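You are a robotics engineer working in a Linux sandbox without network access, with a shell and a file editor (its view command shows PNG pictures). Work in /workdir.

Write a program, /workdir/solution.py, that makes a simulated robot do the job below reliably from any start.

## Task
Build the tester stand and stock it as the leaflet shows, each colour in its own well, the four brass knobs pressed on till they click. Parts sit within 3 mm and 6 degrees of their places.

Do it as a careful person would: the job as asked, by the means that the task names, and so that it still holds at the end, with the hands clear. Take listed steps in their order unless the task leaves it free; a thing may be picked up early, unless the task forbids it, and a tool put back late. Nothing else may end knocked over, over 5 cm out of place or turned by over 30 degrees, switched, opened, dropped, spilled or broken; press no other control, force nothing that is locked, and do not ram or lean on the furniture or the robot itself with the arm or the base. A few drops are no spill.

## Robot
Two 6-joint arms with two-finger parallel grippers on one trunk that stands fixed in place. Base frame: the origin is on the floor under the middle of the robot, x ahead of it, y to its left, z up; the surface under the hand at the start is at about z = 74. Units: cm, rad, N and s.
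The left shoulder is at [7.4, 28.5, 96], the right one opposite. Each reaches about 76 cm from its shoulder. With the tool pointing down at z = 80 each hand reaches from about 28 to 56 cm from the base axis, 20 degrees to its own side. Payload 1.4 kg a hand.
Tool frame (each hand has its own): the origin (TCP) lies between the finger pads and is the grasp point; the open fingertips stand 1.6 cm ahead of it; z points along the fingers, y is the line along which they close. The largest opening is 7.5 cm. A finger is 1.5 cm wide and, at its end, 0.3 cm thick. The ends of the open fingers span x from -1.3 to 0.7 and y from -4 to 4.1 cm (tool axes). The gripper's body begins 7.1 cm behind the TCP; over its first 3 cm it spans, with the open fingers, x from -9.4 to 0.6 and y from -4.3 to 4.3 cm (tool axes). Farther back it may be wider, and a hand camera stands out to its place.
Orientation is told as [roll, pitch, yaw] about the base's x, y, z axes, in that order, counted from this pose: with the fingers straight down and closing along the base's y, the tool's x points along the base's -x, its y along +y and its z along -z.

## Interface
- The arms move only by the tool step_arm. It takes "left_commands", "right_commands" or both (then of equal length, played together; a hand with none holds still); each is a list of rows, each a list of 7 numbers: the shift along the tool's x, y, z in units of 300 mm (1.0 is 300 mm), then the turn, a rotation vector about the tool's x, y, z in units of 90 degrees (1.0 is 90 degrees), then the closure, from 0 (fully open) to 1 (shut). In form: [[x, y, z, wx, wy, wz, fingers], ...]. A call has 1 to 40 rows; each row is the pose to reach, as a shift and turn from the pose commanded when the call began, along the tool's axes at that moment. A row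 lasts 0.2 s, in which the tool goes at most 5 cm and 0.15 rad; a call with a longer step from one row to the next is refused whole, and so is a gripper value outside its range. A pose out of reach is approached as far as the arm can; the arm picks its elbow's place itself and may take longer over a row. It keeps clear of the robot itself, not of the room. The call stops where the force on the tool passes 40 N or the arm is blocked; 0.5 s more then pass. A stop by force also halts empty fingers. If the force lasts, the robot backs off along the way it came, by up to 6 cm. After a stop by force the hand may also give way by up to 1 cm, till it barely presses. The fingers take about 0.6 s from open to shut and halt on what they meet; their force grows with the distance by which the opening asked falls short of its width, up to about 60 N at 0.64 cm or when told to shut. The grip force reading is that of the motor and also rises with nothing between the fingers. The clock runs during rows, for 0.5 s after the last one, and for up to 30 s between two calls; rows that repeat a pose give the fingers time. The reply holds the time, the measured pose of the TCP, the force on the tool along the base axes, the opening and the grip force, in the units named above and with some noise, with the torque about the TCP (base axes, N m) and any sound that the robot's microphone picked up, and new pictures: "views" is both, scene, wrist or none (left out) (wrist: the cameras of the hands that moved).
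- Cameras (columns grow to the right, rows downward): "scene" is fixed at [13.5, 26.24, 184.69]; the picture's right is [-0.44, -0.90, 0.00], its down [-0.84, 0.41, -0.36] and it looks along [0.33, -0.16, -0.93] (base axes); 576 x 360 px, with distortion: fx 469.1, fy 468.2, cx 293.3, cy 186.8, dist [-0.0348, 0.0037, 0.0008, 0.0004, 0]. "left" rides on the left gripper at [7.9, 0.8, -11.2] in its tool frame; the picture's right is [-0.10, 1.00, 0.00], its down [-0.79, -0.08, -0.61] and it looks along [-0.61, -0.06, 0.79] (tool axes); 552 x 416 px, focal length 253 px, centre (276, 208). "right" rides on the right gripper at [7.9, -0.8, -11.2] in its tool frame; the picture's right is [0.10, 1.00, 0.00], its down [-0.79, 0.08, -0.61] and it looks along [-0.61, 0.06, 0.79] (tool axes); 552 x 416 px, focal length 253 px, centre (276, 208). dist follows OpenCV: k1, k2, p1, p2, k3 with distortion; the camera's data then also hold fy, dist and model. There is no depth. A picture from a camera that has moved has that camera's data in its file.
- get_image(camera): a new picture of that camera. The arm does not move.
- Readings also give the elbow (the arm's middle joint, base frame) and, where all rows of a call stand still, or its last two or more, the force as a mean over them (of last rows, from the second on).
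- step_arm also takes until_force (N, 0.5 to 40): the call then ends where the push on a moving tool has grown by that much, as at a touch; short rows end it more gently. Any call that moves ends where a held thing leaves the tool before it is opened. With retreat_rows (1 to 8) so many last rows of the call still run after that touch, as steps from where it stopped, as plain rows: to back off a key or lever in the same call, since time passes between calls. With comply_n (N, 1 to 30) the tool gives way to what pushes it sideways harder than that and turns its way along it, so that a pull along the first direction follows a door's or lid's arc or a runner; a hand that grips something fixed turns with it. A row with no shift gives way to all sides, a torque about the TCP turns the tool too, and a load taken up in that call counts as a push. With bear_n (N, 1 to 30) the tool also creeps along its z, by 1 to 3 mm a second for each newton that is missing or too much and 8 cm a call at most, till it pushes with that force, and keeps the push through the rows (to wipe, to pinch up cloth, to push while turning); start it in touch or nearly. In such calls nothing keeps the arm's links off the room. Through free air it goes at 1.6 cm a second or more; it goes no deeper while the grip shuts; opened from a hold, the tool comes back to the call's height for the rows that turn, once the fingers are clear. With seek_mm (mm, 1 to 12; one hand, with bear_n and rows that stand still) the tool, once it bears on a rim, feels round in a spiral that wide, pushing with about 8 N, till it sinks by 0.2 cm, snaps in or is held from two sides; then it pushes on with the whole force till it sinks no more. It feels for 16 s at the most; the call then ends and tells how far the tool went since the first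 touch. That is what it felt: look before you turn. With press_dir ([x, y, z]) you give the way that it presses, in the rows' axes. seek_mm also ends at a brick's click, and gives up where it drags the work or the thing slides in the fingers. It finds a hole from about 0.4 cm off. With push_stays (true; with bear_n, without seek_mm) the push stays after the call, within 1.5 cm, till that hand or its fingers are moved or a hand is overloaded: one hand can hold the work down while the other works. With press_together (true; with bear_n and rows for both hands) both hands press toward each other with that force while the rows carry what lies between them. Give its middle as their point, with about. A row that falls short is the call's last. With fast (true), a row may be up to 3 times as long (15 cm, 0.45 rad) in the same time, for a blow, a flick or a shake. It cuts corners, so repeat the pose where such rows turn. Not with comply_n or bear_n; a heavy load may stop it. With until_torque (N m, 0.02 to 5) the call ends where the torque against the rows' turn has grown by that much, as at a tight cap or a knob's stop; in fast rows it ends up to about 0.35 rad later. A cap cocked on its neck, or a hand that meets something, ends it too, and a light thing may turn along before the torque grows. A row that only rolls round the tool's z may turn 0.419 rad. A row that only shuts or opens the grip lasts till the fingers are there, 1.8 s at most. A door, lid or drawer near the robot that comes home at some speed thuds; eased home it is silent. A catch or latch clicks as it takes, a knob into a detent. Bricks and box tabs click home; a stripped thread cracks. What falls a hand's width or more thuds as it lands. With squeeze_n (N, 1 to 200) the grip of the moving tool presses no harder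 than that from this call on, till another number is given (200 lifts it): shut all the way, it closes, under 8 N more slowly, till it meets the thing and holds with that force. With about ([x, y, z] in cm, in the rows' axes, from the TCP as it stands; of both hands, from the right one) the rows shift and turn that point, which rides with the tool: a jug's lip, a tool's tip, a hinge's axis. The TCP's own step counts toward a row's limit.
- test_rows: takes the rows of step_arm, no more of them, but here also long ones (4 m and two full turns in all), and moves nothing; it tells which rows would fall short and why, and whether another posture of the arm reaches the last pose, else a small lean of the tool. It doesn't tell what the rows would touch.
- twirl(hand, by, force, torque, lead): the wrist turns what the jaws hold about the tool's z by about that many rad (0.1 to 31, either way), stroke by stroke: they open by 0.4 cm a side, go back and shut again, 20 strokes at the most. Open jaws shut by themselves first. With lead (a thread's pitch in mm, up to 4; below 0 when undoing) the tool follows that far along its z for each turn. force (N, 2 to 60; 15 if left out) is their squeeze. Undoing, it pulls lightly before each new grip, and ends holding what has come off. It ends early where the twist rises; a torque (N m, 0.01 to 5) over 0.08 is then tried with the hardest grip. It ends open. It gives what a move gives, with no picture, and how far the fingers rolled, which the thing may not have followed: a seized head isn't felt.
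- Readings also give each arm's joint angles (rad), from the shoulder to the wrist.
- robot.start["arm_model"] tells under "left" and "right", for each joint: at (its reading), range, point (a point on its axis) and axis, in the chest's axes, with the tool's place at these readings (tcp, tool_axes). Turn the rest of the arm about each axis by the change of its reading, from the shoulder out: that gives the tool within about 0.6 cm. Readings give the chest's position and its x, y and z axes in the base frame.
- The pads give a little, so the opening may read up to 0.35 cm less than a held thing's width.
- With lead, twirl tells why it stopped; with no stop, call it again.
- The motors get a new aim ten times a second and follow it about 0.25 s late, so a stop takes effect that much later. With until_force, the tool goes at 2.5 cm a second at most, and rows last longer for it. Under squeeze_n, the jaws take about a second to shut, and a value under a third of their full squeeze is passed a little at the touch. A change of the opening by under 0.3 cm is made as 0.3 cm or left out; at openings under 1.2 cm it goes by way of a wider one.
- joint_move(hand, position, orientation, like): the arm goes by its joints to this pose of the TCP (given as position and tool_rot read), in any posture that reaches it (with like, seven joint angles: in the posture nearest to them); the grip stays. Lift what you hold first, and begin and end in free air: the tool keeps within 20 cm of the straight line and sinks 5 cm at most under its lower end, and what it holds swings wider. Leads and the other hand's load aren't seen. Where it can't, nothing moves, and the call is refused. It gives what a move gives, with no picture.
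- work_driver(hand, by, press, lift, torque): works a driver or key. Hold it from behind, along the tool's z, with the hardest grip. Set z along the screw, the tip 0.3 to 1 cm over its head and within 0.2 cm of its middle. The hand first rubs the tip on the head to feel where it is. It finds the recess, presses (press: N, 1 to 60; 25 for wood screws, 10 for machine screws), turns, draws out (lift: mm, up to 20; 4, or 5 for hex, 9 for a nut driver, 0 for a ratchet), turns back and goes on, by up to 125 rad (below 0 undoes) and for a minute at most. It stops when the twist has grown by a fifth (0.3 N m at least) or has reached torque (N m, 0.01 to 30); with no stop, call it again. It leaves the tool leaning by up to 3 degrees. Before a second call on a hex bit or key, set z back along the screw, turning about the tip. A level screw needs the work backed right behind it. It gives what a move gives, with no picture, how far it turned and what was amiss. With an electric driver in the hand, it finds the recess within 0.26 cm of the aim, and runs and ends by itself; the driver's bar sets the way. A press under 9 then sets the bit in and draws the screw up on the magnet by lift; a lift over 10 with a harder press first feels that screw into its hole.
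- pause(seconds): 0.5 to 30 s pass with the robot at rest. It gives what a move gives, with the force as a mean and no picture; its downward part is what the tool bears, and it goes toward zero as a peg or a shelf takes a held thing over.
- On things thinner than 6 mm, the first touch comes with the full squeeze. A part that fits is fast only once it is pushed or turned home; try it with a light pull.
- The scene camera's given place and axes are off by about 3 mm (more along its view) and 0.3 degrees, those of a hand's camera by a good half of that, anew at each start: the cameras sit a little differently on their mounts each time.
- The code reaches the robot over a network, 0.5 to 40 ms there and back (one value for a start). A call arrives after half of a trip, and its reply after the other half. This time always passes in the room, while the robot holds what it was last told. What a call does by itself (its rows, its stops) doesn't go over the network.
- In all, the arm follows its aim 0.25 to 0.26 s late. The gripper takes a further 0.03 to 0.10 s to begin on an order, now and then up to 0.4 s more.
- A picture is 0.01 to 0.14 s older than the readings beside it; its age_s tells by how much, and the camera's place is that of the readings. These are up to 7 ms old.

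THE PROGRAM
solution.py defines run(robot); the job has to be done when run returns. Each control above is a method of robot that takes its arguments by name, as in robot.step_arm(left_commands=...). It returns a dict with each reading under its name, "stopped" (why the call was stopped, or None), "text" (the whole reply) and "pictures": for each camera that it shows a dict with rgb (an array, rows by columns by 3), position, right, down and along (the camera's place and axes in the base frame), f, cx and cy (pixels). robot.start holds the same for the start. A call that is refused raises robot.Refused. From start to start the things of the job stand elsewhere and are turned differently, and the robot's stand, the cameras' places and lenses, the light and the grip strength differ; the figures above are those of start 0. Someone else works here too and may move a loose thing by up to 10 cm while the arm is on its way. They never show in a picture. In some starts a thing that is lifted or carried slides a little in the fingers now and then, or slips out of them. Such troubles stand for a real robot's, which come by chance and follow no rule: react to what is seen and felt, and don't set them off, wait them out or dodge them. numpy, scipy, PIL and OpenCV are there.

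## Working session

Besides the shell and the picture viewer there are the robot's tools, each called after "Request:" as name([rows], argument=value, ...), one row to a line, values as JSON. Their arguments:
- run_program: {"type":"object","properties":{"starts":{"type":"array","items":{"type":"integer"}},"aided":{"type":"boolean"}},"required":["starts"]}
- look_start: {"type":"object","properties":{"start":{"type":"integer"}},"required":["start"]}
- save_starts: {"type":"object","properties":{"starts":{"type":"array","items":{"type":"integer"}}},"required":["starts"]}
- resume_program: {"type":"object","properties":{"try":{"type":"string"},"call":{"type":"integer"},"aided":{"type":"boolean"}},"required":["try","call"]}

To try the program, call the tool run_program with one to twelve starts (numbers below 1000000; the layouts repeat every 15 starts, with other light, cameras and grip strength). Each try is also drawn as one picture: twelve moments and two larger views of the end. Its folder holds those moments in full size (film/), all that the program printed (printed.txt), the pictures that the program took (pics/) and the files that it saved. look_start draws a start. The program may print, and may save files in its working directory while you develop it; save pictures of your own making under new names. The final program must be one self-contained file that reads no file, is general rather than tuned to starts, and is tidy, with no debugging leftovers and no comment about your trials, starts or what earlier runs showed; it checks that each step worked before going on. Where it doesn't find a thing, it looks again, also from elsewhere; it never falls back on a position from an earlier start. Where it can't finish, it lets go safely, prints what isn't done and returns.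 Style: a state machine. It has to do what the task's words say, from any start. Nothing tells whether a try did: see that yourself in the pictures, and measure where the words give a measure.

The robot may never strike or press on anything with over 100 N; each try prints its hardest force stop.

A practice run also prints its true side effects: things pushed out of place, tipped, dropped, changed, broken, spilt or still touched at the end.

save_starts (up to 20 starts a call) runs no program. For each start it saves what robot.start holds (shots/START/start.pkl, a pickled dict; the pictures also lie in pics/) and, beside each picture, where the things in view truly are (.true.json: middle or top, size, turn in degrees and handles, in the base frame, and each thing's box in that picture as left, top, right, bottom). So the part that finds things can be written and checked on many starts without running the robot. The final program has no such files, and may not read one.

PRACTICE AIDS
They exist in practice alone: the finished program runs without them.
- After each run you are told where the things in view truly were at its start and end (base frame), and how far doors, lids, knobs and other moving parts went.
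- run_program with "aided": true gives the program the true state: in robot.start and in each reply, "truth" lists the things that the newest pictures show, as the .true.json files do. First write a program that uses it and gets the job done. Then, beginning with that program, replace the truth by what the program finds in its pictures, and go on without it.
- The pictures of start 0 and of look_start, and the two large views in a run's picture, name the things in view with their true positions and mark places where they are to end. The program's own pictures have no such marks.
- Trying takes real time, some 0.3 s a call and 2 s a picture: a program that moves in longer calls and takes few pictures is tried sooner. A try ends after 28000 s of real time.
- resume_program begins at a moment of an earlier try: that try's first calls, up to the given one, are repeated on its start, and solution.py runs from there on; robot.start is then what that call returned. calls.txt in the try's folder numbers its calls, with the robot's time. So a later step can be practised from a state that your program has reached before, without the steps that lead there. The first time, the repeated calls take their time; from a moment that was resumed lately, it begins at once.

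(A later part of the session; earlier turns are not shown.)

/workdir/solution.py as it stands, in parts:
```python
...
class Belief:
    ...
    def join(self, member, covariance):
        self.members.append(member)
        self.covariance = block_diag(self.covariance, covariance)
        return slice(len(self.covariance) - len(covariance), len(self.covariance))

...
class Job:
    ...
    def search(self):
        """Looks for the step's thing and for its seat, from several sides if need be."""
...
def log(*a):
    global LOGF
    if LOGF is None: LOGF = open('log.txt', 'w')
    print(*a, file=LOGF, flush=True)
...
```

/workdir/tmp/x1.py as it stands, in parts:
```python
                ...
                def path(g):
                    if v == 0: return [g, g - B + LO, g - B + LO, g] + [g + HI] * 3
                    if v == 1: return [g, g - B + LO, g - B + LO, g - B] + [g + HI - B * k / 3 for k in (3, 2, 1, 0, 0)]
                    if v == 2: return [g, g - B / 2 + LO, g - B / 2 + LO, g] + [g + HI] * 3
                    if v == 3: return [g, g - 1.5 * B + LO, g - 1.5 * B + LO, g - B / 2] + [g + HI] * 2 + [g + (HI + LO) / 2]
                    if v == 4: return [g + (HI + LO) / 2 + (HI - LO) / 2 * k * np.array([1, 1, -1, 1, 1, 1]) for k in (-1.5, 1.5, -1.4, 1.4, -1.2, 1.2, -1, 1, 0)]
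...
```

```bash
cd /workdir; cat > dev/B.py <<'E'
# B.py RUN... : one line per step: time, plan, sinks, troubles
import sys,re,glob,os
for run in [os.path.basename(d) for a in sys.argv[1:] for d in sorted(glob.glob(f'/workdir/runs/{a}'+('*' if 'start' not in a else '')))]:
    out=[];cur='';aligns=0
    for l in open(f'/workdir/runs/{run}/log.txt'):
        m=re.match(r'== c(\d+) t(\d+) (\w+) (.*?) ?\((\d+)\)(.*)',l)
        if m:
            c,t,st,what,left,tr=m.groups(); state=st
            if st=='PLAN': out.append(cur); cur=f"c{c} {what[:7]}"
            if st in('RECOVER','GIVE_UP'): cur+=f" !c{c}{'' if st=='RECOVER' else ' GIVEUP'} "+re.sub(r'the |TROUBLE |stopped in row \d+ \(\w+ hand\): |; .*| \(the readings.*','',tr.strip())[:60]
        elif ' cost ' in l: w=l.split(); cur+=f" {w[0][0]}{w[2]}/{re.search(r'pitch (\d+)',l)[1]}"+(' shove '+re.sub(r'\s+',' ',l.split('shove')[1].strip()) if 'shove' in l else '')
        elif ' miss ' in l and state=='ALIGN': cur+='.'
        elif 'wiggle' in l: cur+='~'
        elif 'heard' in l and 'snap' not in l: cur+=' <'+l.split('heard:')[1].strip()[:20]+'>'
        elif 'Error' in l: cur+=' '+l.strip()
        elif l.startswith('== end'): cur+=' '+l.strip()
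    out.append(cur); print(run,' | '.join(o for o in out if o))
E
python3 dev/B.py 028; ls -la --time-style=full-iso runs/028_start*/solution.py runs/028_start*/film.png solution.py | cut -c30-
```

```text
028_start0 c24 side pa l1.0/50.. | c54 side pa l2.2/50. | c82 plain s l1.1/20..~ | c121 slotted l0.0/15 shove base [-39.4 10.9 0. 0. 0. 0. ] | c139 slotted l1.8/15.. | c178 knob r1.8/50.~ | c207 knob r0.1/15. | c237 knob r0.6/40.~~ | c268 knob r0.2/20. | c295 name bo l3.9/31 shove rack [-19.3 5.1 0. 0. -0. 14. ] | c313 name bo l3.5/65. | c345 green t r1.3/45. | c371 orange  r0.5/40.... | c403 blue te r0.3/30.. | c433 pink te r0.3/35. | c460 purple  r0.1/25.... | c496 red tes r0.0/20 !c506 right arm can't reach.. !c524 red tester didn't go in. | c543 blotter r0.1/25.. | c576 blotter r0.1/25....~~~ | c616 blotter r0.2/30. | c641 blotter r0.1/25.~~~ !c665 blotter holder didn't go in..~~~ !c683 blotter holder didn't go in.~~~ !c700 blotter holder didn't go in.~~~ !c716 blotter holder didn't go in.~~~ !c734 blotter holder didn't go in..~~~ !c753 blotter holder didn't go in.~~~ !c770 GIVEUP  == end c770 t1514
028_start1 c24 side pa | c24 side pa l0.3/35.. | c56 side pa r0.5/40. | c89 side pa l1.2/35.~~ | c119 plain s l3.2/40.. | c153 slotted r0.1/15 shove base [-20.4 14.5 0. -0. 0. 14. ] | c174 slotted l2.0/45. | c205 knob r0.3/30.. | c237 knob r0.1/20. | c266 knob r0.1/20.. | c300 knob r0.1/25. | c327 name bo l0.6/40 shove rack [-0. 0. -0. 0. 0. 38.] | c352 name bo l2.7/60.. | c382 green t r0.5/30. | c406 orange  r0.4/25...~~~ | c438 blue te r0.7/25. | c468 pink te r0.0/20. | c494 purple  r0.0/15..... | c540 red tes r0.0/15. | c566 blotter r0.1/30. | c592 blotter r0.1/30. | c617 blotter r0.1/30.. | c645 blotter r0.1/30. | c669 jar r0.1/15. | c693  l0.6/40 shove rack [-16.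 -12.8 0. -0. 0. -37.5] | c720  == end c722 t1369
028_start6 c24 side pa l1.2/50...~ | c64 side pa l0.9/35...~~~ | c114 plain s l0.5/10.... !c167 left arm force on tool passed its limit at 40 N !c168 left arm force on tool passed its limit at 40 N !c174 left arm force on tool passed its limit at 40 N !c175 left arm arm was blocked !c177 left arm force on tool passed its limit at 40 N !c182 left arm force on tool passed its limit at 40 N !c183 GIVEUP  == end c183 t386
028_start8 c24 side pa | c24 side pa l1.0/45 !c37 place for side panel has been moved.. | c62 side pa r0.8/45. | c93 side pa l2.3/50..~ | c125 plain s r2.9/45. | c159 slotted r0.1/25 shove base [-16.6 36.7 0. 0. 0. 24. ] !c173 right arm held thing left tool | c181 slotted r0.0/15 shove base [-31.2 26.3 0. -0. 0. 14. ] | c201 slotted l1.6/40...... !c286 can't line up slotted shelf...... !c361 can't line up slotted shelf...... !c434 can't line up slotted shelf...... !c507 can't line up slotted shelf...... !c581 can't line up slotted shelf...... !c655 GIVEUP  == end c655 t1391
248 1970-01-01 00:00:00.000000000 +0000 runs/028_start0/film.png
316 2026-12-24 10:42:49.246205829 +0000 runs/028_start0/solution.py
941 1970-01-01 00:00:00.000000000 +0000 runs/028_start1/film.png
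316 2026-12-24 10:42:46.993806308 +0000 runs/028_start1/solution.py
844 1970-01-01 00:00:00.000000000 +0000 runs/028_start6/film.png
316 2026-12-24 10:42:49.376865826 +0000 runs/028_start6/solution.py
898 1970-01-01 00:00:00.000000000 +0000 runs/028_start8/film.png
316 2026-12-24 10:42:49.596122308 +0000 runs/028_start8/solution.py
316 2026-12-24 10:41:59.100397120 +0000 solution.py
```

```bash
cd /workdir && wc -l src/*.py && ls dev runs | head -80
```

```text
  111 src/10_geom.py
   71 src/20_kin.py
   95 src/30_shapes.py
   73 src/32_parts.py
  168 src/35_belief.py
  269 src/40_vision.py
  205 src/50_plan.py
  168 src/55_scene.py
  130 src/57_steps.py
  284 src/60_arm.py
  331 src/90_job.py
 1905 total
dev:
B.py
L.sh
R.py
S.py
arm1.py
base0.py
build.py
crop.py
hooks.py
kin.py
lm.py
lx.py
meas.py
mk.sh
mont.py
old_vision.py
ov.py
sub.py
truecam.py
vis0.py
xarm.py

runs:
002_start1
003_start0
004_start0
005_start0
006_start0
006_start1
006_start2
007_start0
007_start1
007_start10
007_start11
007_start2
007_start3
007_start4
007_start5
007_start6
007_start7
007_start8
007_start9
008_start0
009_start6
010_start6
011_start6
012_start2
012_start6
013_start2
013_start6
014_start6
015_start3
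015_start6
015_start8
016_start6
017_start12
017_start13
017_start14
017_start6
018_start6
019_start1
019_start13
019_start14
020_start2
020_start3
020_start6
020_start8
021_start1
022_start2
022_start3
022_start6
022_start8
023_start1
024_start2
025_start2
026_start2
027_start2
028_start0
028_start1
```

```bash
cd /workdir && cat src/90_job.py
```

```text
# ---------------------------------------------------------------- the job

VIEWS = [(29, 30, 101, 0, 12), (42, 30, 98, 0, 28), (34, 10, 98, -15, 20), (30, 42, 100, 25, 25), (24, 14, 102, -40, 8)]
PARKS = [VIEWS[0], VIEWS[3], (22, 52, 102, 50, 20)]
GRASP_LEEWAY = np.r_[0.2, 0.13, 0.16, rad([1.5, 3.0, 1.5])]
HOVER, MOST_MISHAPS = 0.7, 6


class State(Enum):
    SURVEY = auto()
    CALIBRATE = auto()
    READ_LEAFLET = auto()
    PLAN = auto()
    SHOVE = auto()
    PICK = auto()
    CARRY = auto()
    ALIGN = auto()
    INSERT = auto()
    PRESS = auto()
    RELEASE = auto()
    RECOVER = auto()
    SEARCH = auto()
    GIVE_UP = auto()
    INSPECT = auto()
    FINISH = auto()
    DONE = auto()


def view_joints(arm, view):
    x, y, z, yaw, pitch = view
    return arm.joints_for(tool_pose((x, MIRROR[arm.side] * y, z), MIRROR[arm.side] * rad(yaw), rad(pitch)))


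def seat_leeway(thing):
    """How exactly a thing has to be lined up with its seat, as a twist about the middle of its underside."""
    x, y, _ = thing.shape.high
    return np.r_[0.07, 0.07, 0.02, np.minimum([0.12 / y, 0.12 / x], rad(1.5)), rad(10) if thing.grip.round else min(0.05 / max(x, y), rad(2))]


class Job:
    """A state machine: each state is the method of the same name, which returns the next state."""

    def __init__(self, robot):
        self.belief = Belief()
        self.body, self.scene = Body(robot, self.belief), Scene(self.belief)
        self.arms, self.state = self.body.arms, State.SURVEY
        self.steps = self.step = self.grasp = self.shoving = self.spin = self.trouble = None
        self.done, self.undone, self.mishaps, self.inspections = [], [], 0, 0

    def run(self):
        while self.state is not State.DONE:
            try:
                self.state = getattr(self, self.state.name.lower())()
            except Trouble as trouble:
                self.trouble, self.mishaps = trouble, self.mishaps + 1
                self.state = State.RECOVER if self.mishaps <= MOST_MISHAPS else State.GIVE_UP

    # ---- helpers

    @property
    def arm(self):
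        return self.grasp.arm

    def look(self, arms, *needed):
        """Each needed thing has to be seen or, if it is hidden, held or resting on something that is seen."""
        pictures = self.body.pictures(*arms)
        verdicts = [self.scene.study(picture, needed) for picture in pictures]
        for thing in needed:
            own, roots = ([verdict.get(t) for verdict in verdicts] for t in (thing, thing.root))
            if not any(own) and (False in own or not any(roots) and thing.carrier not in self.arms):
                raise Trouble(f"the {thing.name} isn't to be seen")
        return pictures

    def travel(self, arm, goal):
        """Takes an arm to the goal, after parking the other one if it is in the way."""
        way = np.linspace(arm.q, goal, 10)[1:]
        if arm.gap_to_other(way, arm.other.q).min() > 1.5:
            with suppress(NoWay):
                return arm.travel(goal, self.scene.known())
        posts = [view_joints(arm.other, view) for view in PARKS]
        arm.other.travel(max(posts, key=lambda post: min(arm.gap_to_other(way, post).min(), 5)), self.scene.known())
        return arm.travel(goal, self.scene.known())

    def view(self, arm, points, bearing, slope, distance, *needed):
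        """Takes a picture of the points from about the given side; None if the arm can't get there."""
        goal = viewpoint(arm, points, bearing, slope, distance, self.scene.known())
        if goal is None:
            return None
        arm.set_opening(7.5)
        try:
            self.travel(arm, goal)
        except NoWay:
            return None
        return self.look([arm], *needed)[0]

    def entry(self, offset=(0, 0, 0)):
        """The held thing's pose as it is about to go into its seat."""
        return self.step.seat.pose @ frame(p=offset + self.step.seat.depth * UP) @ self.spin

    def post_watcher(self):
        """Puts the idle hand, if it can get there, where its camera sees the seat from another side than the working one."""
        step, watcher = self.step, self.arm.other
        hold = step.seat.pose @ self.spin @ inv(step.thing.place)
        x, y, _ = step.thing.shape.high
        points = apply(step.seat.pose, lattice((-x, x), (-y, y), step.seat.depth + 0.3))
        bearing = yaw_of(hold[:3, :3] @ TOOL_DOWN)
        bearing = max(bearing + rad(80), -0.3) if watcher.side == "right" else min(bearing - rad(80), 0.3)
        if abs(bearing) > rad(100):
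            bearing = 0.0
        planned = self.arm.joints_for(np.array([backed(hold, step.thing.grip.stand_off), hold]))
        goal = viewpoint(watcher, points, bearing, 35, 23, self.scene.known(), planned)
        if goal is not None and sweep(watcher, watcher.q, goal) > 1:
            watcher.set_opening(7.5)
            with suppress(NoWay):
                watcher.travel(goal, self.scene.known())

    def take_hold(self):
        arm, thing, hold = self.arm, self.grasp.thing, self.grasp.holds[0]
        planned, pinch = thing.pose, frame(p=PINCH)
        arm.set_opening(thing.grip.opening)
        self.travel(arm, arm.joints_for(backed(planned @ hold, thing.grip.stand_off)))
        self.look([arm], thing)
        if norm((thing.pose - planned)[:3, 3]) > 2.0:
            raise Trouble(f"the {thing.name} has been moved")
        if np.isinf(awkwardness(arm, (thing.pose @ hold)[None], 0, thing.grip, self.scene.known(without=[thing]))[0]):
            raise Trouble(f"no room to grasp the {thing.name}")
        arm.straight(backed(thing.pose @ hold, 0.4), pace=0.9)
        for _ in range(2):
            arm.aim(pinch, thing.pose @ hold @ pinch, GRASP_LEEWAY)
            self.look([arm], thing)
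            if arm.miss(pinch, thing.pose @ hold @ pinch, GRASP_LEEWAY, 0) < 2:
                break
        arm.shut(thing.grip.squeeze)
        if not arm.holds(thing):
            raise Trouble(f"the fingers didn't close on the {thing.name}")

    def let_go(self):
        arm, grip = self.arm, self.grasp.thing.grip
        arm.load = None
        arm.rest()
        arm.set_opening(grip.opening)
        arm.rest(3)
        arm.withdraw(grip.stand_off)

    # ---- states

    def survey(self):
        for view in VIEWS:
            arms = [arm for arm in self.arms if arm.clearance(view_joints(arm, view)[None], self.scene.known())[0] > 2.5]
            for arm in arms:
                arm.set_opening(7.5)
                self.travel(arm, view_joints(arm, view))
            for picture in self.look(arms):
                for thing in self.scene.missing():
                    self.scene.find(picture, thing)
            if not self.scene.missing() and view is not VIEWS[0]:
                return State.CALIBRATE if self.steps is None else State.PLAN
        raise Trouble("can't find the " + ", ".join(thing.name for thing in self.scene.missing()))

    def calibrate(self):
        """Views known things from very different postures, which tells how far each arm is off its readings."""
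        scene = self.scene
        for arm, outer in zip(self.arms, (scene.rack, scene.tray)):
            for thing, bearing, slope in ((outer, 10, 20), (scene.base, -10, 68), (scene.base, -50, 30)):
                self.view(arm, apply(thing.pose, [(-3, 6 * MIRROR[arm.side], 3)]), rad(bearing) * MIRROR[arm.side], slope, 26)
            self.travel(arm, view_joints(arm, VIEWS[0]))
        return State.READ_LEAFLET

    def read_leaflet(self):
        scene = self.scene
        for distance, slope in ((22, 25), (25, 35), (21, 15), (30, 30)):
            dots = apply(scene.leaflet.pose @ shift(-0.2), [*PLAN_DOTS, BLANK_PAPER])
            picture = self.view(self.body.right if dots[0, 1] < 0 else self.body.left, dots, yaw_of(scene.easel.pose), slope, distance)
            testers = picture and (scene.read_plan(picture) or scene.find(picture, scene.easel) and scene.read_plan(picture))
            if testers:
                self.steps, self.mishaps = leaflet_steps(scene, testers), 0
                return State.PLAN
        raise Trouble("can't read the leaflet")

    def plan(self):
        self.step = self.grasp = None
        if not self.steps:
            self.shoving = shove_back(self.arms, self.scene, self.scene.rack) if astray(self.scene.rack, self.scene.rack.pose) else None
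            return State.SHOVE if self.shoving else State.INSPECT
        step = self.step = self.steps[0]
        grasp = grasp_for(self.arms, self.scene, step)
        if grasp.cost > EASY_ENOUGH:
            if step.stopover:
                self.steps.insert(0, Step(step.thing, step.stopover))
                step.stopover = None
                return State.PLAN
            self.shoving = helpful_shove(self.arms, self.scene, step, grasp.cost)
            if self.shoving:
                return State.SHOVE
        if np.isinf(grasp.cost):
            raise Trouble(f"the {step.thing.name} is out of reach")
        self.grasp = grasp
        return State.PICK

    def shove(self):
        self.grasp, thing = self.shoving.grasp, self.shoving.thing
        self.take_hold()
        arm, start = self.arm, thing.pose
        hold = inv(start) @ arm.pose
        length = sweep(arm, arm.q, arm.joints_for(self.shoving.pose @ hold))
        try:
            arm.drag(slide(start, self.shoving.pose, np.r_[np.linspace(0, 1, int(length / 1.5) + 3)[1:], 1, 1]) @ hold)
        finally:
            thing.put(None, on_table(arm.pose @ inv(hold)), sliding(0.6, 3))
        self.let_go()
        self.look([arm], thing)
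        return State.PLAN

    def pick(self):
        self.take_hold()
        arm, thing = self.arm, self.step.thing
        lift = self.step.sites[0][1]
        self.origin = thing.seat or Seat(None, thing.pose)
        thing.pinched_by(arm, self.grasp.holds[0])
        arm.load, self.body.clicked = thing, False
        arm.straight(shift(z=lift + 0.5) @ arm.pose, pace=0.4, rest=1)
        self.look([arm], thing)
        return State.CARRY

    def carry(self):
        arm, thing, seat = self.arm, self.step.thing, self.step.seat
        holds = seat.pose @ thing.grip.spins @ inv(thing.place)
        self.spin = thing.grip.spins[awkwardness(arm, holds, seat.depth + LIFT, thing.grip, self.scene.known()).argmin()]
        self.travel(arm, arm.joints_for(backed(self.entry(seat.way_in) @ inv(thing.place), 4.0)))
        self.post_watcher()
        planned = seat.pose
        self.look(self.arms, thing, *seat.guides)
        if norm((seat.pose - planned)[:3, 3]) > 1.5:
            raise Trouble(f"the place for the {thing.name} has been moved")
        arm.straight(self.entry(seat.way_in + HOVER * UP) @ inv(thing.place), pace=0.8, rest=1)
        if seat.way_in.any():
            arm.straight(self.entry(0.15 * seat.way_in + HOVER * UP) @ inv(thing.place))
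        return State.ALIGN

    def align(self):
        arm, thing = self.arm, self.step.thing
        leeway = seat_leeway(thing)
        for good_enough in (1.3, 1.5, 1.8, 2.1, 2.5, 3.0):
            arm.aim(thing.place, self.entry(), leeway, HOVER)
            self.look(self.arms, thing, *self.step.seat.guides)
            if arm.miss(thing.place, self.entry(), leeway, HOVER) < good_enough:
                return State.INSERT
        raise Trouble(f"can't line up the {thing.name}")

    def insert(self):
        arm, step, thing = self.arm, self.step, self.step.thing
        landing, _ = arm.nearest(thing.place, self.entry(), seat_leeway(thing), [1])
        arm.sink(landing, step.seat.depth)
        arm.rest()
        thing.loosen(thing.slip(0.08, 1.5))
        self.look(self.arms, thing, *step.seat.guides)
        if step.error()[0] > 0.15 + 0.35 * step.seat.depth + 0.2 * step.clicks:
            raise Trouble(f"the {thing.name} didn't go in")
        return State.PRESS if step.clicks else State.RELEASE

    def press(self):
        arm, point = self.arm, self.step.thing.pose[:3, 3]
        goal = arm.joints_for(shift(z=-0.3) @ arm.pose)
        for force in range(6, 28, 2):
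            arm.push(goal, force, point)
            if self.body.clicked:
                arm.push(goal, 3, point)
                return State.RELEASE
        raise Trouble("the knob didn't click")

    def release(self):
        step, thing = self.step, self.step.thing
        thing.hand_over(step.seat.carrier)
        thing.seat = step.seat
        thing.loosen(spreads(0.1, 1.0))
        self.let_go()
        self.look(self.arms, thing, *step.seat.guides)
        if not step.clicks and not step.seated():
            raise Trouble(f"the {thing.name} isn't seated")
        self.done.append(self.steps.pop(0))
        self.mishaps = 0
        return State.PLAN

    def recover(self):
        """Gets the hand clear, with its load if that is still held."""
        if self.grasp:
            arm, thing = self.arm, self.grasp.thing
            if arm.load and self.step.clicks and self.body.clicked:
                return State.RELEASE
            if arm.load and arm.holds(thing):
                arm.rest()
                arm.straight(shift(z=1.5) @ arm.pose)
                self.look(self.arms, thing)
                return State.CARRY
            if arm.load:
                thing.put(None, None, spreads(0, 0))
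            if arm.closure == 1 or arm.clearance(arm.q[None], self.scene.known())[0] < 1:
                self.let_go()
        self.grasp = None
        return State.SEARCH if self.step else State.SURVEY

    def search(self):
        """Looks for the step's thing and for its seat, from several sides if need be."""
        for thing in (self.step.thing, self.step.seat.carrier):
            for bearing, slope in ((0, 55), (35, 45), (-35, 45)) if thing.known else ():
                middle = apply(thing.pose, [thing.shape.middle])
                arm = self.body.left if middle[0, 1] + bearing / -5 > 0 else self.body.right
                with suppress(Trouble):
                    if self.view(arm, middle, rad(bearing), slope, 30, thing):
                        break
            else:
                thing.root.put(None, None, spreads(0, 0))
        return State.SURVEY if self.scene.missing() else State.PLAN

    def give_up(self):
        print("Not done:", self.trouble)
        return State.DONE

    def inspect(self):
        return State.FINISH

    def finish(self):
        for arm in self.arms:
            self.travel(arm, view_joints(arm, VIEWS[0]))
        return State.DONE


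def run(robot):
    Job(robot).run()
```

```bash
cd /workdir && cat src/10_geom.py src/20_kin.py src/30_shapes.py src/32_parts.py
```

```text
from contextlib import suppress
from enum import Enum, auto
from functools import cached_property

import cv2
import numpy as np
from scipy.linalg import block_diag
from scipy.optimize import linear_sum_assignment
from scipy.spatial.transform import Rotation

TABLE = 74.0
UP = np.array([0.0, 0.0, 1.0])
rad = np.radians
norm = np.linalg.norm


# ---------------------------------------------------------------- rigid motions
# Poses are 4 x 4 matrices in cm; most of these functions also take stacks of them.

def rot_about(axis, angle):
    i, j = (axis + 1) % 3, (axis + 2) % 3
    R = np.zeros(np.shape(angle) + (3, 3))
    R[..., axis, axis] = 1
    R[..., i, i] = R[..., j, j] = np.cos(angle)
    R[..., j, i] = np.sin(angle)
    R[..., i, j] = -R[..., j, i]
    return R


def rot_x(angle):
    return rot_about(0, angle)


def rot_y(angle):
    return rot_about(1, angle)


def rot_z(angle):
    return rot_about(2, angle)


def rot(vector):
    return cv2.Rodrigues(np.asarray(vector, float))[0]


def rotvec(R):
    return Rotation.from_matrix(R).as_rotvec()


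def frame(R=np.eye(3), p=(0, 0, 0)):
    T = np.zeros(np.broadcast_shapes(R.shape[:-2], np.shape(p)[:-1]) + (4, 4))
    T[..., :3, :3], T[..., :3, 3], T[..., 3, 3] = R, p, 1
    return T


def shift(x=0.0, y=0.0, z=0.0):
    return frame(p=np.stack(np.broadcast_arrays(x, y, z), -1))


def flat(x, y, yaw=0.0, z=TABLE):
    return shift(x, y, z) @ frame(rot_z(yaw))


def inv(T):
    back = np.swapaxes(T[..., :3, :3], -1, -2)
    return frame(back, -(back @ T[..., :3, 3:])[..., 0])


def apply(T, points):
    points = np.asarray(points, float)
    moved = points @ np.swapaxes(T[..., :3, :3], -1, -2)
    return moved + (T[..., :3, 3] if points.ndim == 1 else T[..., None, :3, 3])


def twist(x):
    """The motion made of a shift x[:3] and a rotation vector x[3:]."""
    return frame(rot(x[3:]), x[:3])


def untwist(T):
    return np.r_[T[:3, 3], rotvec(T[:3, :3])]


def adjoint(T):
    """Carries a small twist from T's own axes into its parent's."""
    A = np.zeros((6, 6))
    A[:3, :3] = A[3:, 3:] = T[:3, :3]
    A[:3, 3:] = np.cross(T[:3, 3], T[:3, :3].T).T
    return A


def spreads(shifts, turns):
    """A twist's covariance from standard deviations in cm and degrees."""
    return np.diag(np.r_[np.broadcast_to(shifts, 3), rad(np.broadcast_to(turns, 3))] ** 2 + 1e-10)


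def yaw_of(T):
    return np.arctan2(T[..., 1, 0], T[..., 0, 0])


def tilt_of(T):
    return np.arccos(np.clip(T[..., 2, 2], -1, 1))


def wrap(angle):
    return (angle + np.pi) % (2 * np.pi) - np.pi


def grid(*axes):
    """Every combination of the given values, as one flat array for each axis."""
    return [a.ravel() for a in np.meshgrid(*[np.atleast_1d(a).astype(float) for a in axes], indexing="ij")]


# ---------------------------------------------------------------- arm kinematics
# Joints: swing, shoulder, elbow, wrist pitch, wrist bend, roll; the same signs on both arms.

TOOL_DOWN = np.diag([-1.0, 1.0, -1.0])
SHOULDER = {"left": np.array([6.0, 30.0, 96.0]), "right": np.array([6.0, -30.0, 96.0])}
MIRROR = {"left": 1.0, "right": -1.0}
UPPER_ARM, FOREARM, WRIST_LINK = 26.4, np.array([24.5, 0.0, 6.0]), 7.4
WRIST_IN_TOOL = np.array([-4.4, 0.0, -16.63])
JOINT_LOW = np.array([-2.5, -1.535, 0.245, -1.535, -1.535, -2.059])
JOINT_HIGH = np.array([2.5, 2.059, 3.054, 1.535, 1.535, 2.059])


def linkage(side, q):
    """The tool's pose, and each joint's point and axis."""
    R1 = rot_z(q[..., 0])
    R2 = R1 @ rot_y(q[..., 1])
    R3 = R2 @ rot_y(q[..., 2] - np.pi / 2)
    R4 = R3 @ rot_y(q[..., 3] - np.pi / 2)
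    R5 = R4 @ rot_x(-q[..., 4])
    R6 = R5 @ rot_z(-q[..., 5]) @ TOOL_DOWN
    shoulder = SHOULDER[side] + 2.0 * R1[..., 0]
    elbow = shoulder + UPPER_ARM * R2[..., 2]
    pitch = elbow + R3 @ FOREARM
    wrist = pitch - WRIST_LINK * R4[..., 2]
    points = np.stack([SHOULDER[side] + 0 * shoulder, shoulder, elbow, pitch, wrist, wrist], -2)
    axes = np.stack([R1[..., 2], R1[..., 1], R1[..., 1], R1[..., 1], -R4[..., 0], -R5[..., 2]], -2)
    return frame(R6, wrist - R6 @ WRIST_IN_TOOL), points, axes


def forward(side, q):
    return linkage(side, q)[0]


def jacobian(side, q, point):
    """How a point that rides on the tool shifts (rows 0 to 2) and turns (3 to 5) with each joint."""
    _, points, axes = linkage(side, q)
    return np.vstack([np.cross(axes, point - points).T, axes.T])


def inverse(side, T):
    """The joints for a tool pose; beyond the arm's reach, the elbow comes out under its limit."""
    x, y, z = np.moveaxis(apply(T, WRIST_IN_TOOL) - SHOULDER[side], -1, 0)
    swing = np.arctan2(y, x)
    along = (rot_z(-swing) @ T[..., :3, :3])[..., 2]
    bend = -np.arcsin(np.clip(along[..., 1], -1, 1))
    lean = np.arctan2(-along[..., 0], -along[..., 2])
    out, up = np.hypot(x, y) - 2.0 + WRIST_LINK * np.sin(lean), z + WRIST_LINK * np.cos(lean)
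    forearm = norm(FOREARM)
    cosine = (out ** 2 + up ** 2 - UPPER_ARM ** 2 - forearm ** 2) / (2 * UPPER_ARM * forearm)
    fold = np.arccos(np.clip(cosine, -1, 1))
    elbow = fold + np.arctan2(FOREARM[2], FOREARM[0])
    shoulder = np.arctan2(out, up) - np.arctan2(forearm * np.sin(fold), UPPER_ARM + forearm * np.cos(fold))
    rest = np.swapaxes(rot_z(swing) @ rot_y(lean) @ rot_x(-bend), -1, -2) @ T[..., :3, :3] @ TOOL_DOWN
    pitch = lean - shoulder - elbow + np.pi
    return np.stack([swing, shoulder, elbow - 2 * np.maximum(cosine - 1, 0), pitch, bend, -yaw_of(rest)], -1)


def joint_room(q):
    """How far the tightest joint is from where it stops being of use, in rad."""
    return np.minimum(q - JOINT_LOW - [0, 0.7, 0.17, 0, 0.15, 0], JOINT_HIGH - q - [0, 0, 0.4, 0, 0.15, 0]).min(-1)


def within_reach(q, margin=0.0):
    return np.clip(q, JOINT_LOW + 0.02 + margin, JOINT_HIGH - 0.02 - margin)


def tool_pose(position, yaw=0.0, pitch=0.0):
    """Fingers down, then leant forward by pitch and turned to face yaw."""
    return frame(rot_z(yaw) @ rot_y(-np.asarray(pitch)) @ TOOL_DOWN, position)


# ---------------------------------------------------------------- shapes of the things

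def line(a, b, step=0.5):
    """Samples along a straight edge: rows of point and direction."""
    a, b = np.array(a, float), np.array(b, float)
    length = norm(b - a)
    trim = min(0.2, length / 3)
    at = np.linspace(trim, length - trim, max(2, int(length / step)))
    along = (b - a) / length
    return np.hstack([a + at[:, None] * along, np.tile(along, (len(at), 1))])


def outline(corners, step=0.5):
    return np.vstack([line(a, b, step) for a, b in zip(corners, corners[1:] + corners[:1])])


def oblong(x, y, z, half_x, half_y, step=0.5):
    return outline([(x + i * half_x, y + j * half_y, z) for i, j in ((-1, -1), (1, -1), (1, 1), (-1, 1))], step)


def ring(x, y, z, radius, count=20):
    a = np.arange(count) * 2 * np.pi / count
    return np.c_[x + radius * np.cos(a), y + radius * np.sin(a), z + 0 * a, -np.sin(a), np.cos(a), 0 * a]


def block(half_x, half_y, top, bottom=0.0, step=0.5):
    uprights = [line((x, y, bottom), (x, y, top), step) for x in (-half_x, half_x) for y in (-half_y, half_y)]
    return np.vstack([oblong(0, 0, z, half_x, half_y, step) for z in (bottom, top)] + uprights)


class Shape:
    """Edges to look for, and solids that hide and obstruct, about the middle of a thing's underside.

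    boxes: (x0, y0, z0, x1, y1, z1). rods: upright cylinders (x, y, radius, z0, z1).
    flanks: stretches of rod (the same five numbers) whose two sides show as edges. glass: rods that hide nothing.
    spots: for each colour, points that show it. crisp: the least share of its edges that a picture of it shows.
    """

    def __init__(self, edges=(), boxes=(), rods=(), flanks=(), glass=(), spots=None, crisp=0.75):
        self.edges = np.vstack(edges) if len(edges) else np.zeros((0, 6))
        self.boxes = np.array(boxes, float).reshape(-1, 6)
        self.rods = np.array(rods, float).reshape(-1, 5)
        self.flanks = np.array(flanks, float).reshape(-1, 5)
        self.all_rods = np.vstack([self.rods, np.reshape(glass, (-1, 5))])
        self.spots, self.crisp = spots or {}, crisp
        around = [(x - r, y - r, z0, x + r, y + r, z1) for x, y, r, z0, z1 in self.all_rods]
        corners = np.vstack([self.boxes, np.reshape(around, (-1, 6))]).reshape(-1, 3)
        self.low, self.high = corners.min(0), corners.max(0)
        self.middle = (self.low + self.high) / 2

    def edges_from(self, eye):
        found = [self.edges]
        for x, y, radius, z0, z1 in self.flanks:
            to_eye = eye[:2] - (x, y)
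            turn = np.arccos(min(1.0, radius / norm(to_eye)))
            for a in np.arctan2(to_eye[1], to_eye[0]) + np.array([turn, -turn]):
                px, py = x + radius * np.cos(a), y + radius * np.sin(a)
                found.append(line((px, py, z0 - 0.1), (px, py, z1 + 0.1), 0.15))
        return np.vstack(found)

    def hides(self, points, eye, inset=0.06):
        ray = points - eye
        ray[np.abs(ray) < 1e-9] = 1e-9
        hidden = np.zeros(len(points), bool)
        for box in self.boxes:
            a, b = (box[:3] + inset - eye) / ray, (box[3:] - inset - eye) / ray
            enter, leave = np.minimum(a, b).max(1), np.maximum(a, b).min(1)
            hidden |= (enter < leave) & (enter < 1) & (leave > 0)
        for x, y, radius, z0, z1 in self.rods:
            start = eye[:2] - (x, y)
            a, b = (ray[:, :2] ** 2).sum(1), ray[:, :2] @ start
            root = np.sqrt(np.maximum(b * b - a * (start @ start - (radius - inset) ** 2), 0))
            low, high = (z0 + inset - eye[2]) / ray[:, 2], (z1 - inset - eye[2]) / ray[:, 2]
            enter = np.maximum((-b - root) / a, np.minimum(low, high))
            leave = np.minimum((-b + root) / a, np.maximum(low, high))
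            hidden |= (enter < leave) & (enter < 1) & (leave > 0)
        return hidden

    def distance(self, points):
        """How far each point is from the solids; below zero inside."""
        least = np.full(len(points), np.inf)
        for box in self.boxes:
            gap = np.maximum(box[:3] - points, points - box[3:])
            least = np.minimum(least, norm(np.maximum(gap, 0), axis=1) + np.minimum(gap.max(1), 0))
        for x, y, radius, z0, z1 in self.all_rods:
            gap = np.c_[norm(points[:, :2] - (x, y), axis=1) - radius, np.maximum(z0 - points[:, 2], points[:, 2] - z1)]
            least = np.minimum(least, norm(np.maximum(gap, 0), axis=1) + np.minimum(gap.max(1), 0))
        return least


def slab(half_x, half_y, height):
    return -half_x, -half_y, 0, half_x, half_y, height



def wells(x, ys, z, radius, count=20):
    return [ring(x, y, z - 0.04, radius, count) for y in ys]


def lattice(xs, ys, zs):
    return np.column_stack(grid(xs, ys, zs))


def stepped_panel():
    profile = [(-5.5, 0), (5.5, 0), (5.5, HIGH_STEP), (-0.1, HIGH_STEP), (-0.1, LOW_STEP), (-5.5, LOW_STEP)]
    edges = [outline([(x, y, z) for x, z in profile]) for y in (-0.6, 0.6)]
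    edges += [line((x, -0.6, z), (x, 0.6, z), 0.3) for x, z in profile]
    edges += [ring(x, 0, z, 0.29, 10) for x, z in PINS]
    return Shape(edges, [slab(5.5, 0.6, LOW_STEP), (-0.1, -0.6, 0, 5.5, 0.6, HIGH_STEP)],
                 [(x, 0, 0.3, z, z + PIN) for x, z in PINS], [(x, 0, 0.29, z + 0.1, z + PIN - 0.3) for x, z in PINS],
                 spots={"shaded walnut": np.vstack([lattice((-4, -1), 0, 3), lattice((1, 4), 0, 7.5)])})


def tester_bottle(colour):
    rings = ((8.2, 0.845, 16), (6.33, 0.845, 16), (3.81, 1.535, 24), (1.98, 1.535, 24), (0.98, 1.28, 20))
    return Shape([ring(0, 0, *r) for r in rings], rods=[(0, 0, 0.85, 5.5, 8.2), (0, 0, 1.3, 1.0, 5.3), (0, 0, 1.54, 1.98, 3.81)],
                 flanks=[(0, 0, 0.845, 6.5, 8.0), (0, 0, 1.28, 4.0, 4.9), (0, 0, 1.535, 2.1, 3.7)],
                 glass=[(0, 0, 1.54, 0, 5.9)], spots={colour: lattice(0, (-0.4, 0.4), (3.9, 6.0, 7.0, 8.0))}, crisp=0.55)


def printed_leaflet():
    rules = [line((0, -20.1, z), (0, 20.1, z), 1.5) for z in (9.45, 18.25, 27.0)]
    sheet = outline([(0, -21.05, 0), (0, 21.05, 0), (0, 21.05, 30.1), (0, -21.05, 30.1)], 1.0)
    plan = outline([(0, -7.4, 1.15), (0, -17.85, 1.15), (0, -17.85, 8.0), (0, -7.4, 8.0)], 0.3)
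    return Shape([sheet, plan] + rules, [(0, -21.05, 0, 0.3, 21.05, 30.1)],
                 spots={"print": lattice(0, (-8.2, -11.4, -13.8, -16.2), (1.6, 3.2))})


BASE_TOP, SHELF_TOP, RACK_TOP, TRAY_TOP = 2.4, 1.4, 2.0, 1.8
SLOT_X, SIDE_YS, WELL_YS = 3.0, (12.5, -12.5), (7.0, 0.0, -7.0)
FRONT_ROW_X, JAR_Y, HOLDER_YS = -6.6, 9.0, (2.0, -2.0, -6.0, -10.0)
LOW_STEP, HIGH_STEP, PIN = 4.6, 9.0, 2.2
PINS = ((-2.85, LOW_STEP), (2.25, HIGH_STEP))
UPPER_HOLE_X, UPPER_WELL_X, BOARD_SLOT_X = -0.5, -0.72, 1.9
POCKET_YS, TRAY_YS = (-11.55, -6.05), (6.75, 2.25, -2.25, -6.75)
PANEL_DEPTH, BOARD_DEPTH, WELL_DEPTH, JAR_DEPTH, PEG = 1.6, 1.1, 0.9, 0.8, 1.2
PLAN_DOTS = [(0, y, z) for z in (6.35, 4.6) for y in (-10.15, -12.6, -15.08)]
BLANK_PAPER = (0, -6.3, 5.5)

BASE = Shape([block(9.8, 15.0, BASE_TOP, 0.3)] + wells(FRONT_ROW_X, [JAR_Y], BASE_TOP, 2.19, 24)
             + [oblong(SLOT_X, y, BASE_TOP - 0.03, 5.57, 0.67) for y in SIDE_YS]
             + wells(FRONT_ROW_X, HOLDER_YS, BASE_TOP, 0.31, 8), [slab(9.8, 15.0, BASE_TOP)],
             spots={"walnut": lattice((-8.8, -3.5, 3, 8.8), (-14, -7, 0, 7, 14), BASE_TOP)})
PANEL = stepped_panel()
SHELF_SPOTS = {"maple": lattice((-1.6, 0.8), (-13.5, -10, -3.5, 3.5, 10, 13.5), SHELF_TOP)}
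PLAIN_SHELF = Shape([block(2.5, 14.5, SHELF_TOP)] + wells(0, SIDE_YS, SHELF_TOP, 0.35, 10) + wells(0, WELL_YS, SHELF_TOP, 1.63),
                    [slab(2.5, 14.5, SHELF_TOP)], spots=SHELF_SPOTS)
SLOTTED_SHELF = Shape([block(2.8, 14.5, SHELF_TOP), oblong(BOARD_SLOT_X, 0, SHELF_TOP - 0.03, 0.25, 8.08)]
                      + wells(UPPER_HOLE_X, SIDE_YS, SHELF_TOP, 0.35, 10) + wells(UPPER_WELL_X, WELL_YS, SHELF_TOP, 1.63),
                      [slab(2.8, 14.5, SHELF_TOP)], spots=SHELF_SPOTS)
BOARD = Shape([block(0.2, 8.0, 12.5)], [slab(0.2, 8.0, 12.5)], spots={"maroon": lattice(-0.2, (-7, -2.5, 2.5, 7), (2.6, 5, 7, 11.8))})
RACK = Shape([block(6.3, 13.25, RACK_TOP)] + [oblong(0, y, RACK_TOP - 0.03, 5.6, 0.7) for y in POCKET_YS],
             [slab(6.3, 13.25, RACK_TOP)], spots={"grey": lattice(-5, (-2, 3, 8, 12), RACK_TOP)}, crisp=0.7)
TRAY = Shape([block(4.2, 9.0, TRAY_TOP)], [slab(4.2, 9.0, TRAY_TOP)],
             spots={"grey": lattice((-3.4, 0.5), (-8.3, -4.5, 0, 4.5, 8.3), TRAY_TOP)}, crisp=0.68)
KNOB = Shape([ring(0, 0, 0, 0.675, 28), ring(0, 0, 1.74, 0.59, 20)], rods=[(0, 0, 0.68, 0, 1.75)],
             flanks=[(0, 0, 0.675, 0.1, 1.0), (0, 0, 0.66, 1.3, 1.6)], spots={"brass": lattice(0, 0, (0.5, 1.2))})
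HOLDER = Shape([ring(0, 0, PEG, 0.59, 16), ring(0, 0, 3.4, 0.59, 16)] + [line((0, y, 3.8), (0, y, 8.4), 0.3) for y in (-0.36, 0.36)],
               [(-0.07, -0.35, 3.4, 0.07, 0.35, 8.4)], [(0, 0, 0.6, PEG, 3.4), (0, 0, 0.28, 0, PEG)],
               [(0, 0, 0.59, PEG + 0.1, 3.3), (0, 0, 0.27, 0.3, PEG - 0.1)], spots={"grey": lattice(0, 0, (1.8, 2.8))})
JAR = Shape([ring(0, 0, z, r, 24) for z, r in ((4.95, 2.04), (3.7, 2.07), (2.9, 2.1), (1.66, 2.1), (0.1, 2.05))],
            rods=[(0, 0, 2.08, 0, 5.0)], flanks=[(0, 0, 2.06, 0.4, 1.6), (0, 0, 2.07, 4.0, 4.7)],
            spots={"lid": lattice((-1, 1), (-1, 1), 4.95), "coffee": lattice(-1.9, (-0.8, 0, 0.8), (0.9, 3.3)),
                   "label": lattice(-1.95, (-0.8, 0, 0.8), 2.3)}, crisp=0.65)
LEAFLET = printed_leaflet()
EASEL = Shape(boxes=[(0.5, -21, 0, 15.0, 21, 0.5)], crisp=0.7)
```

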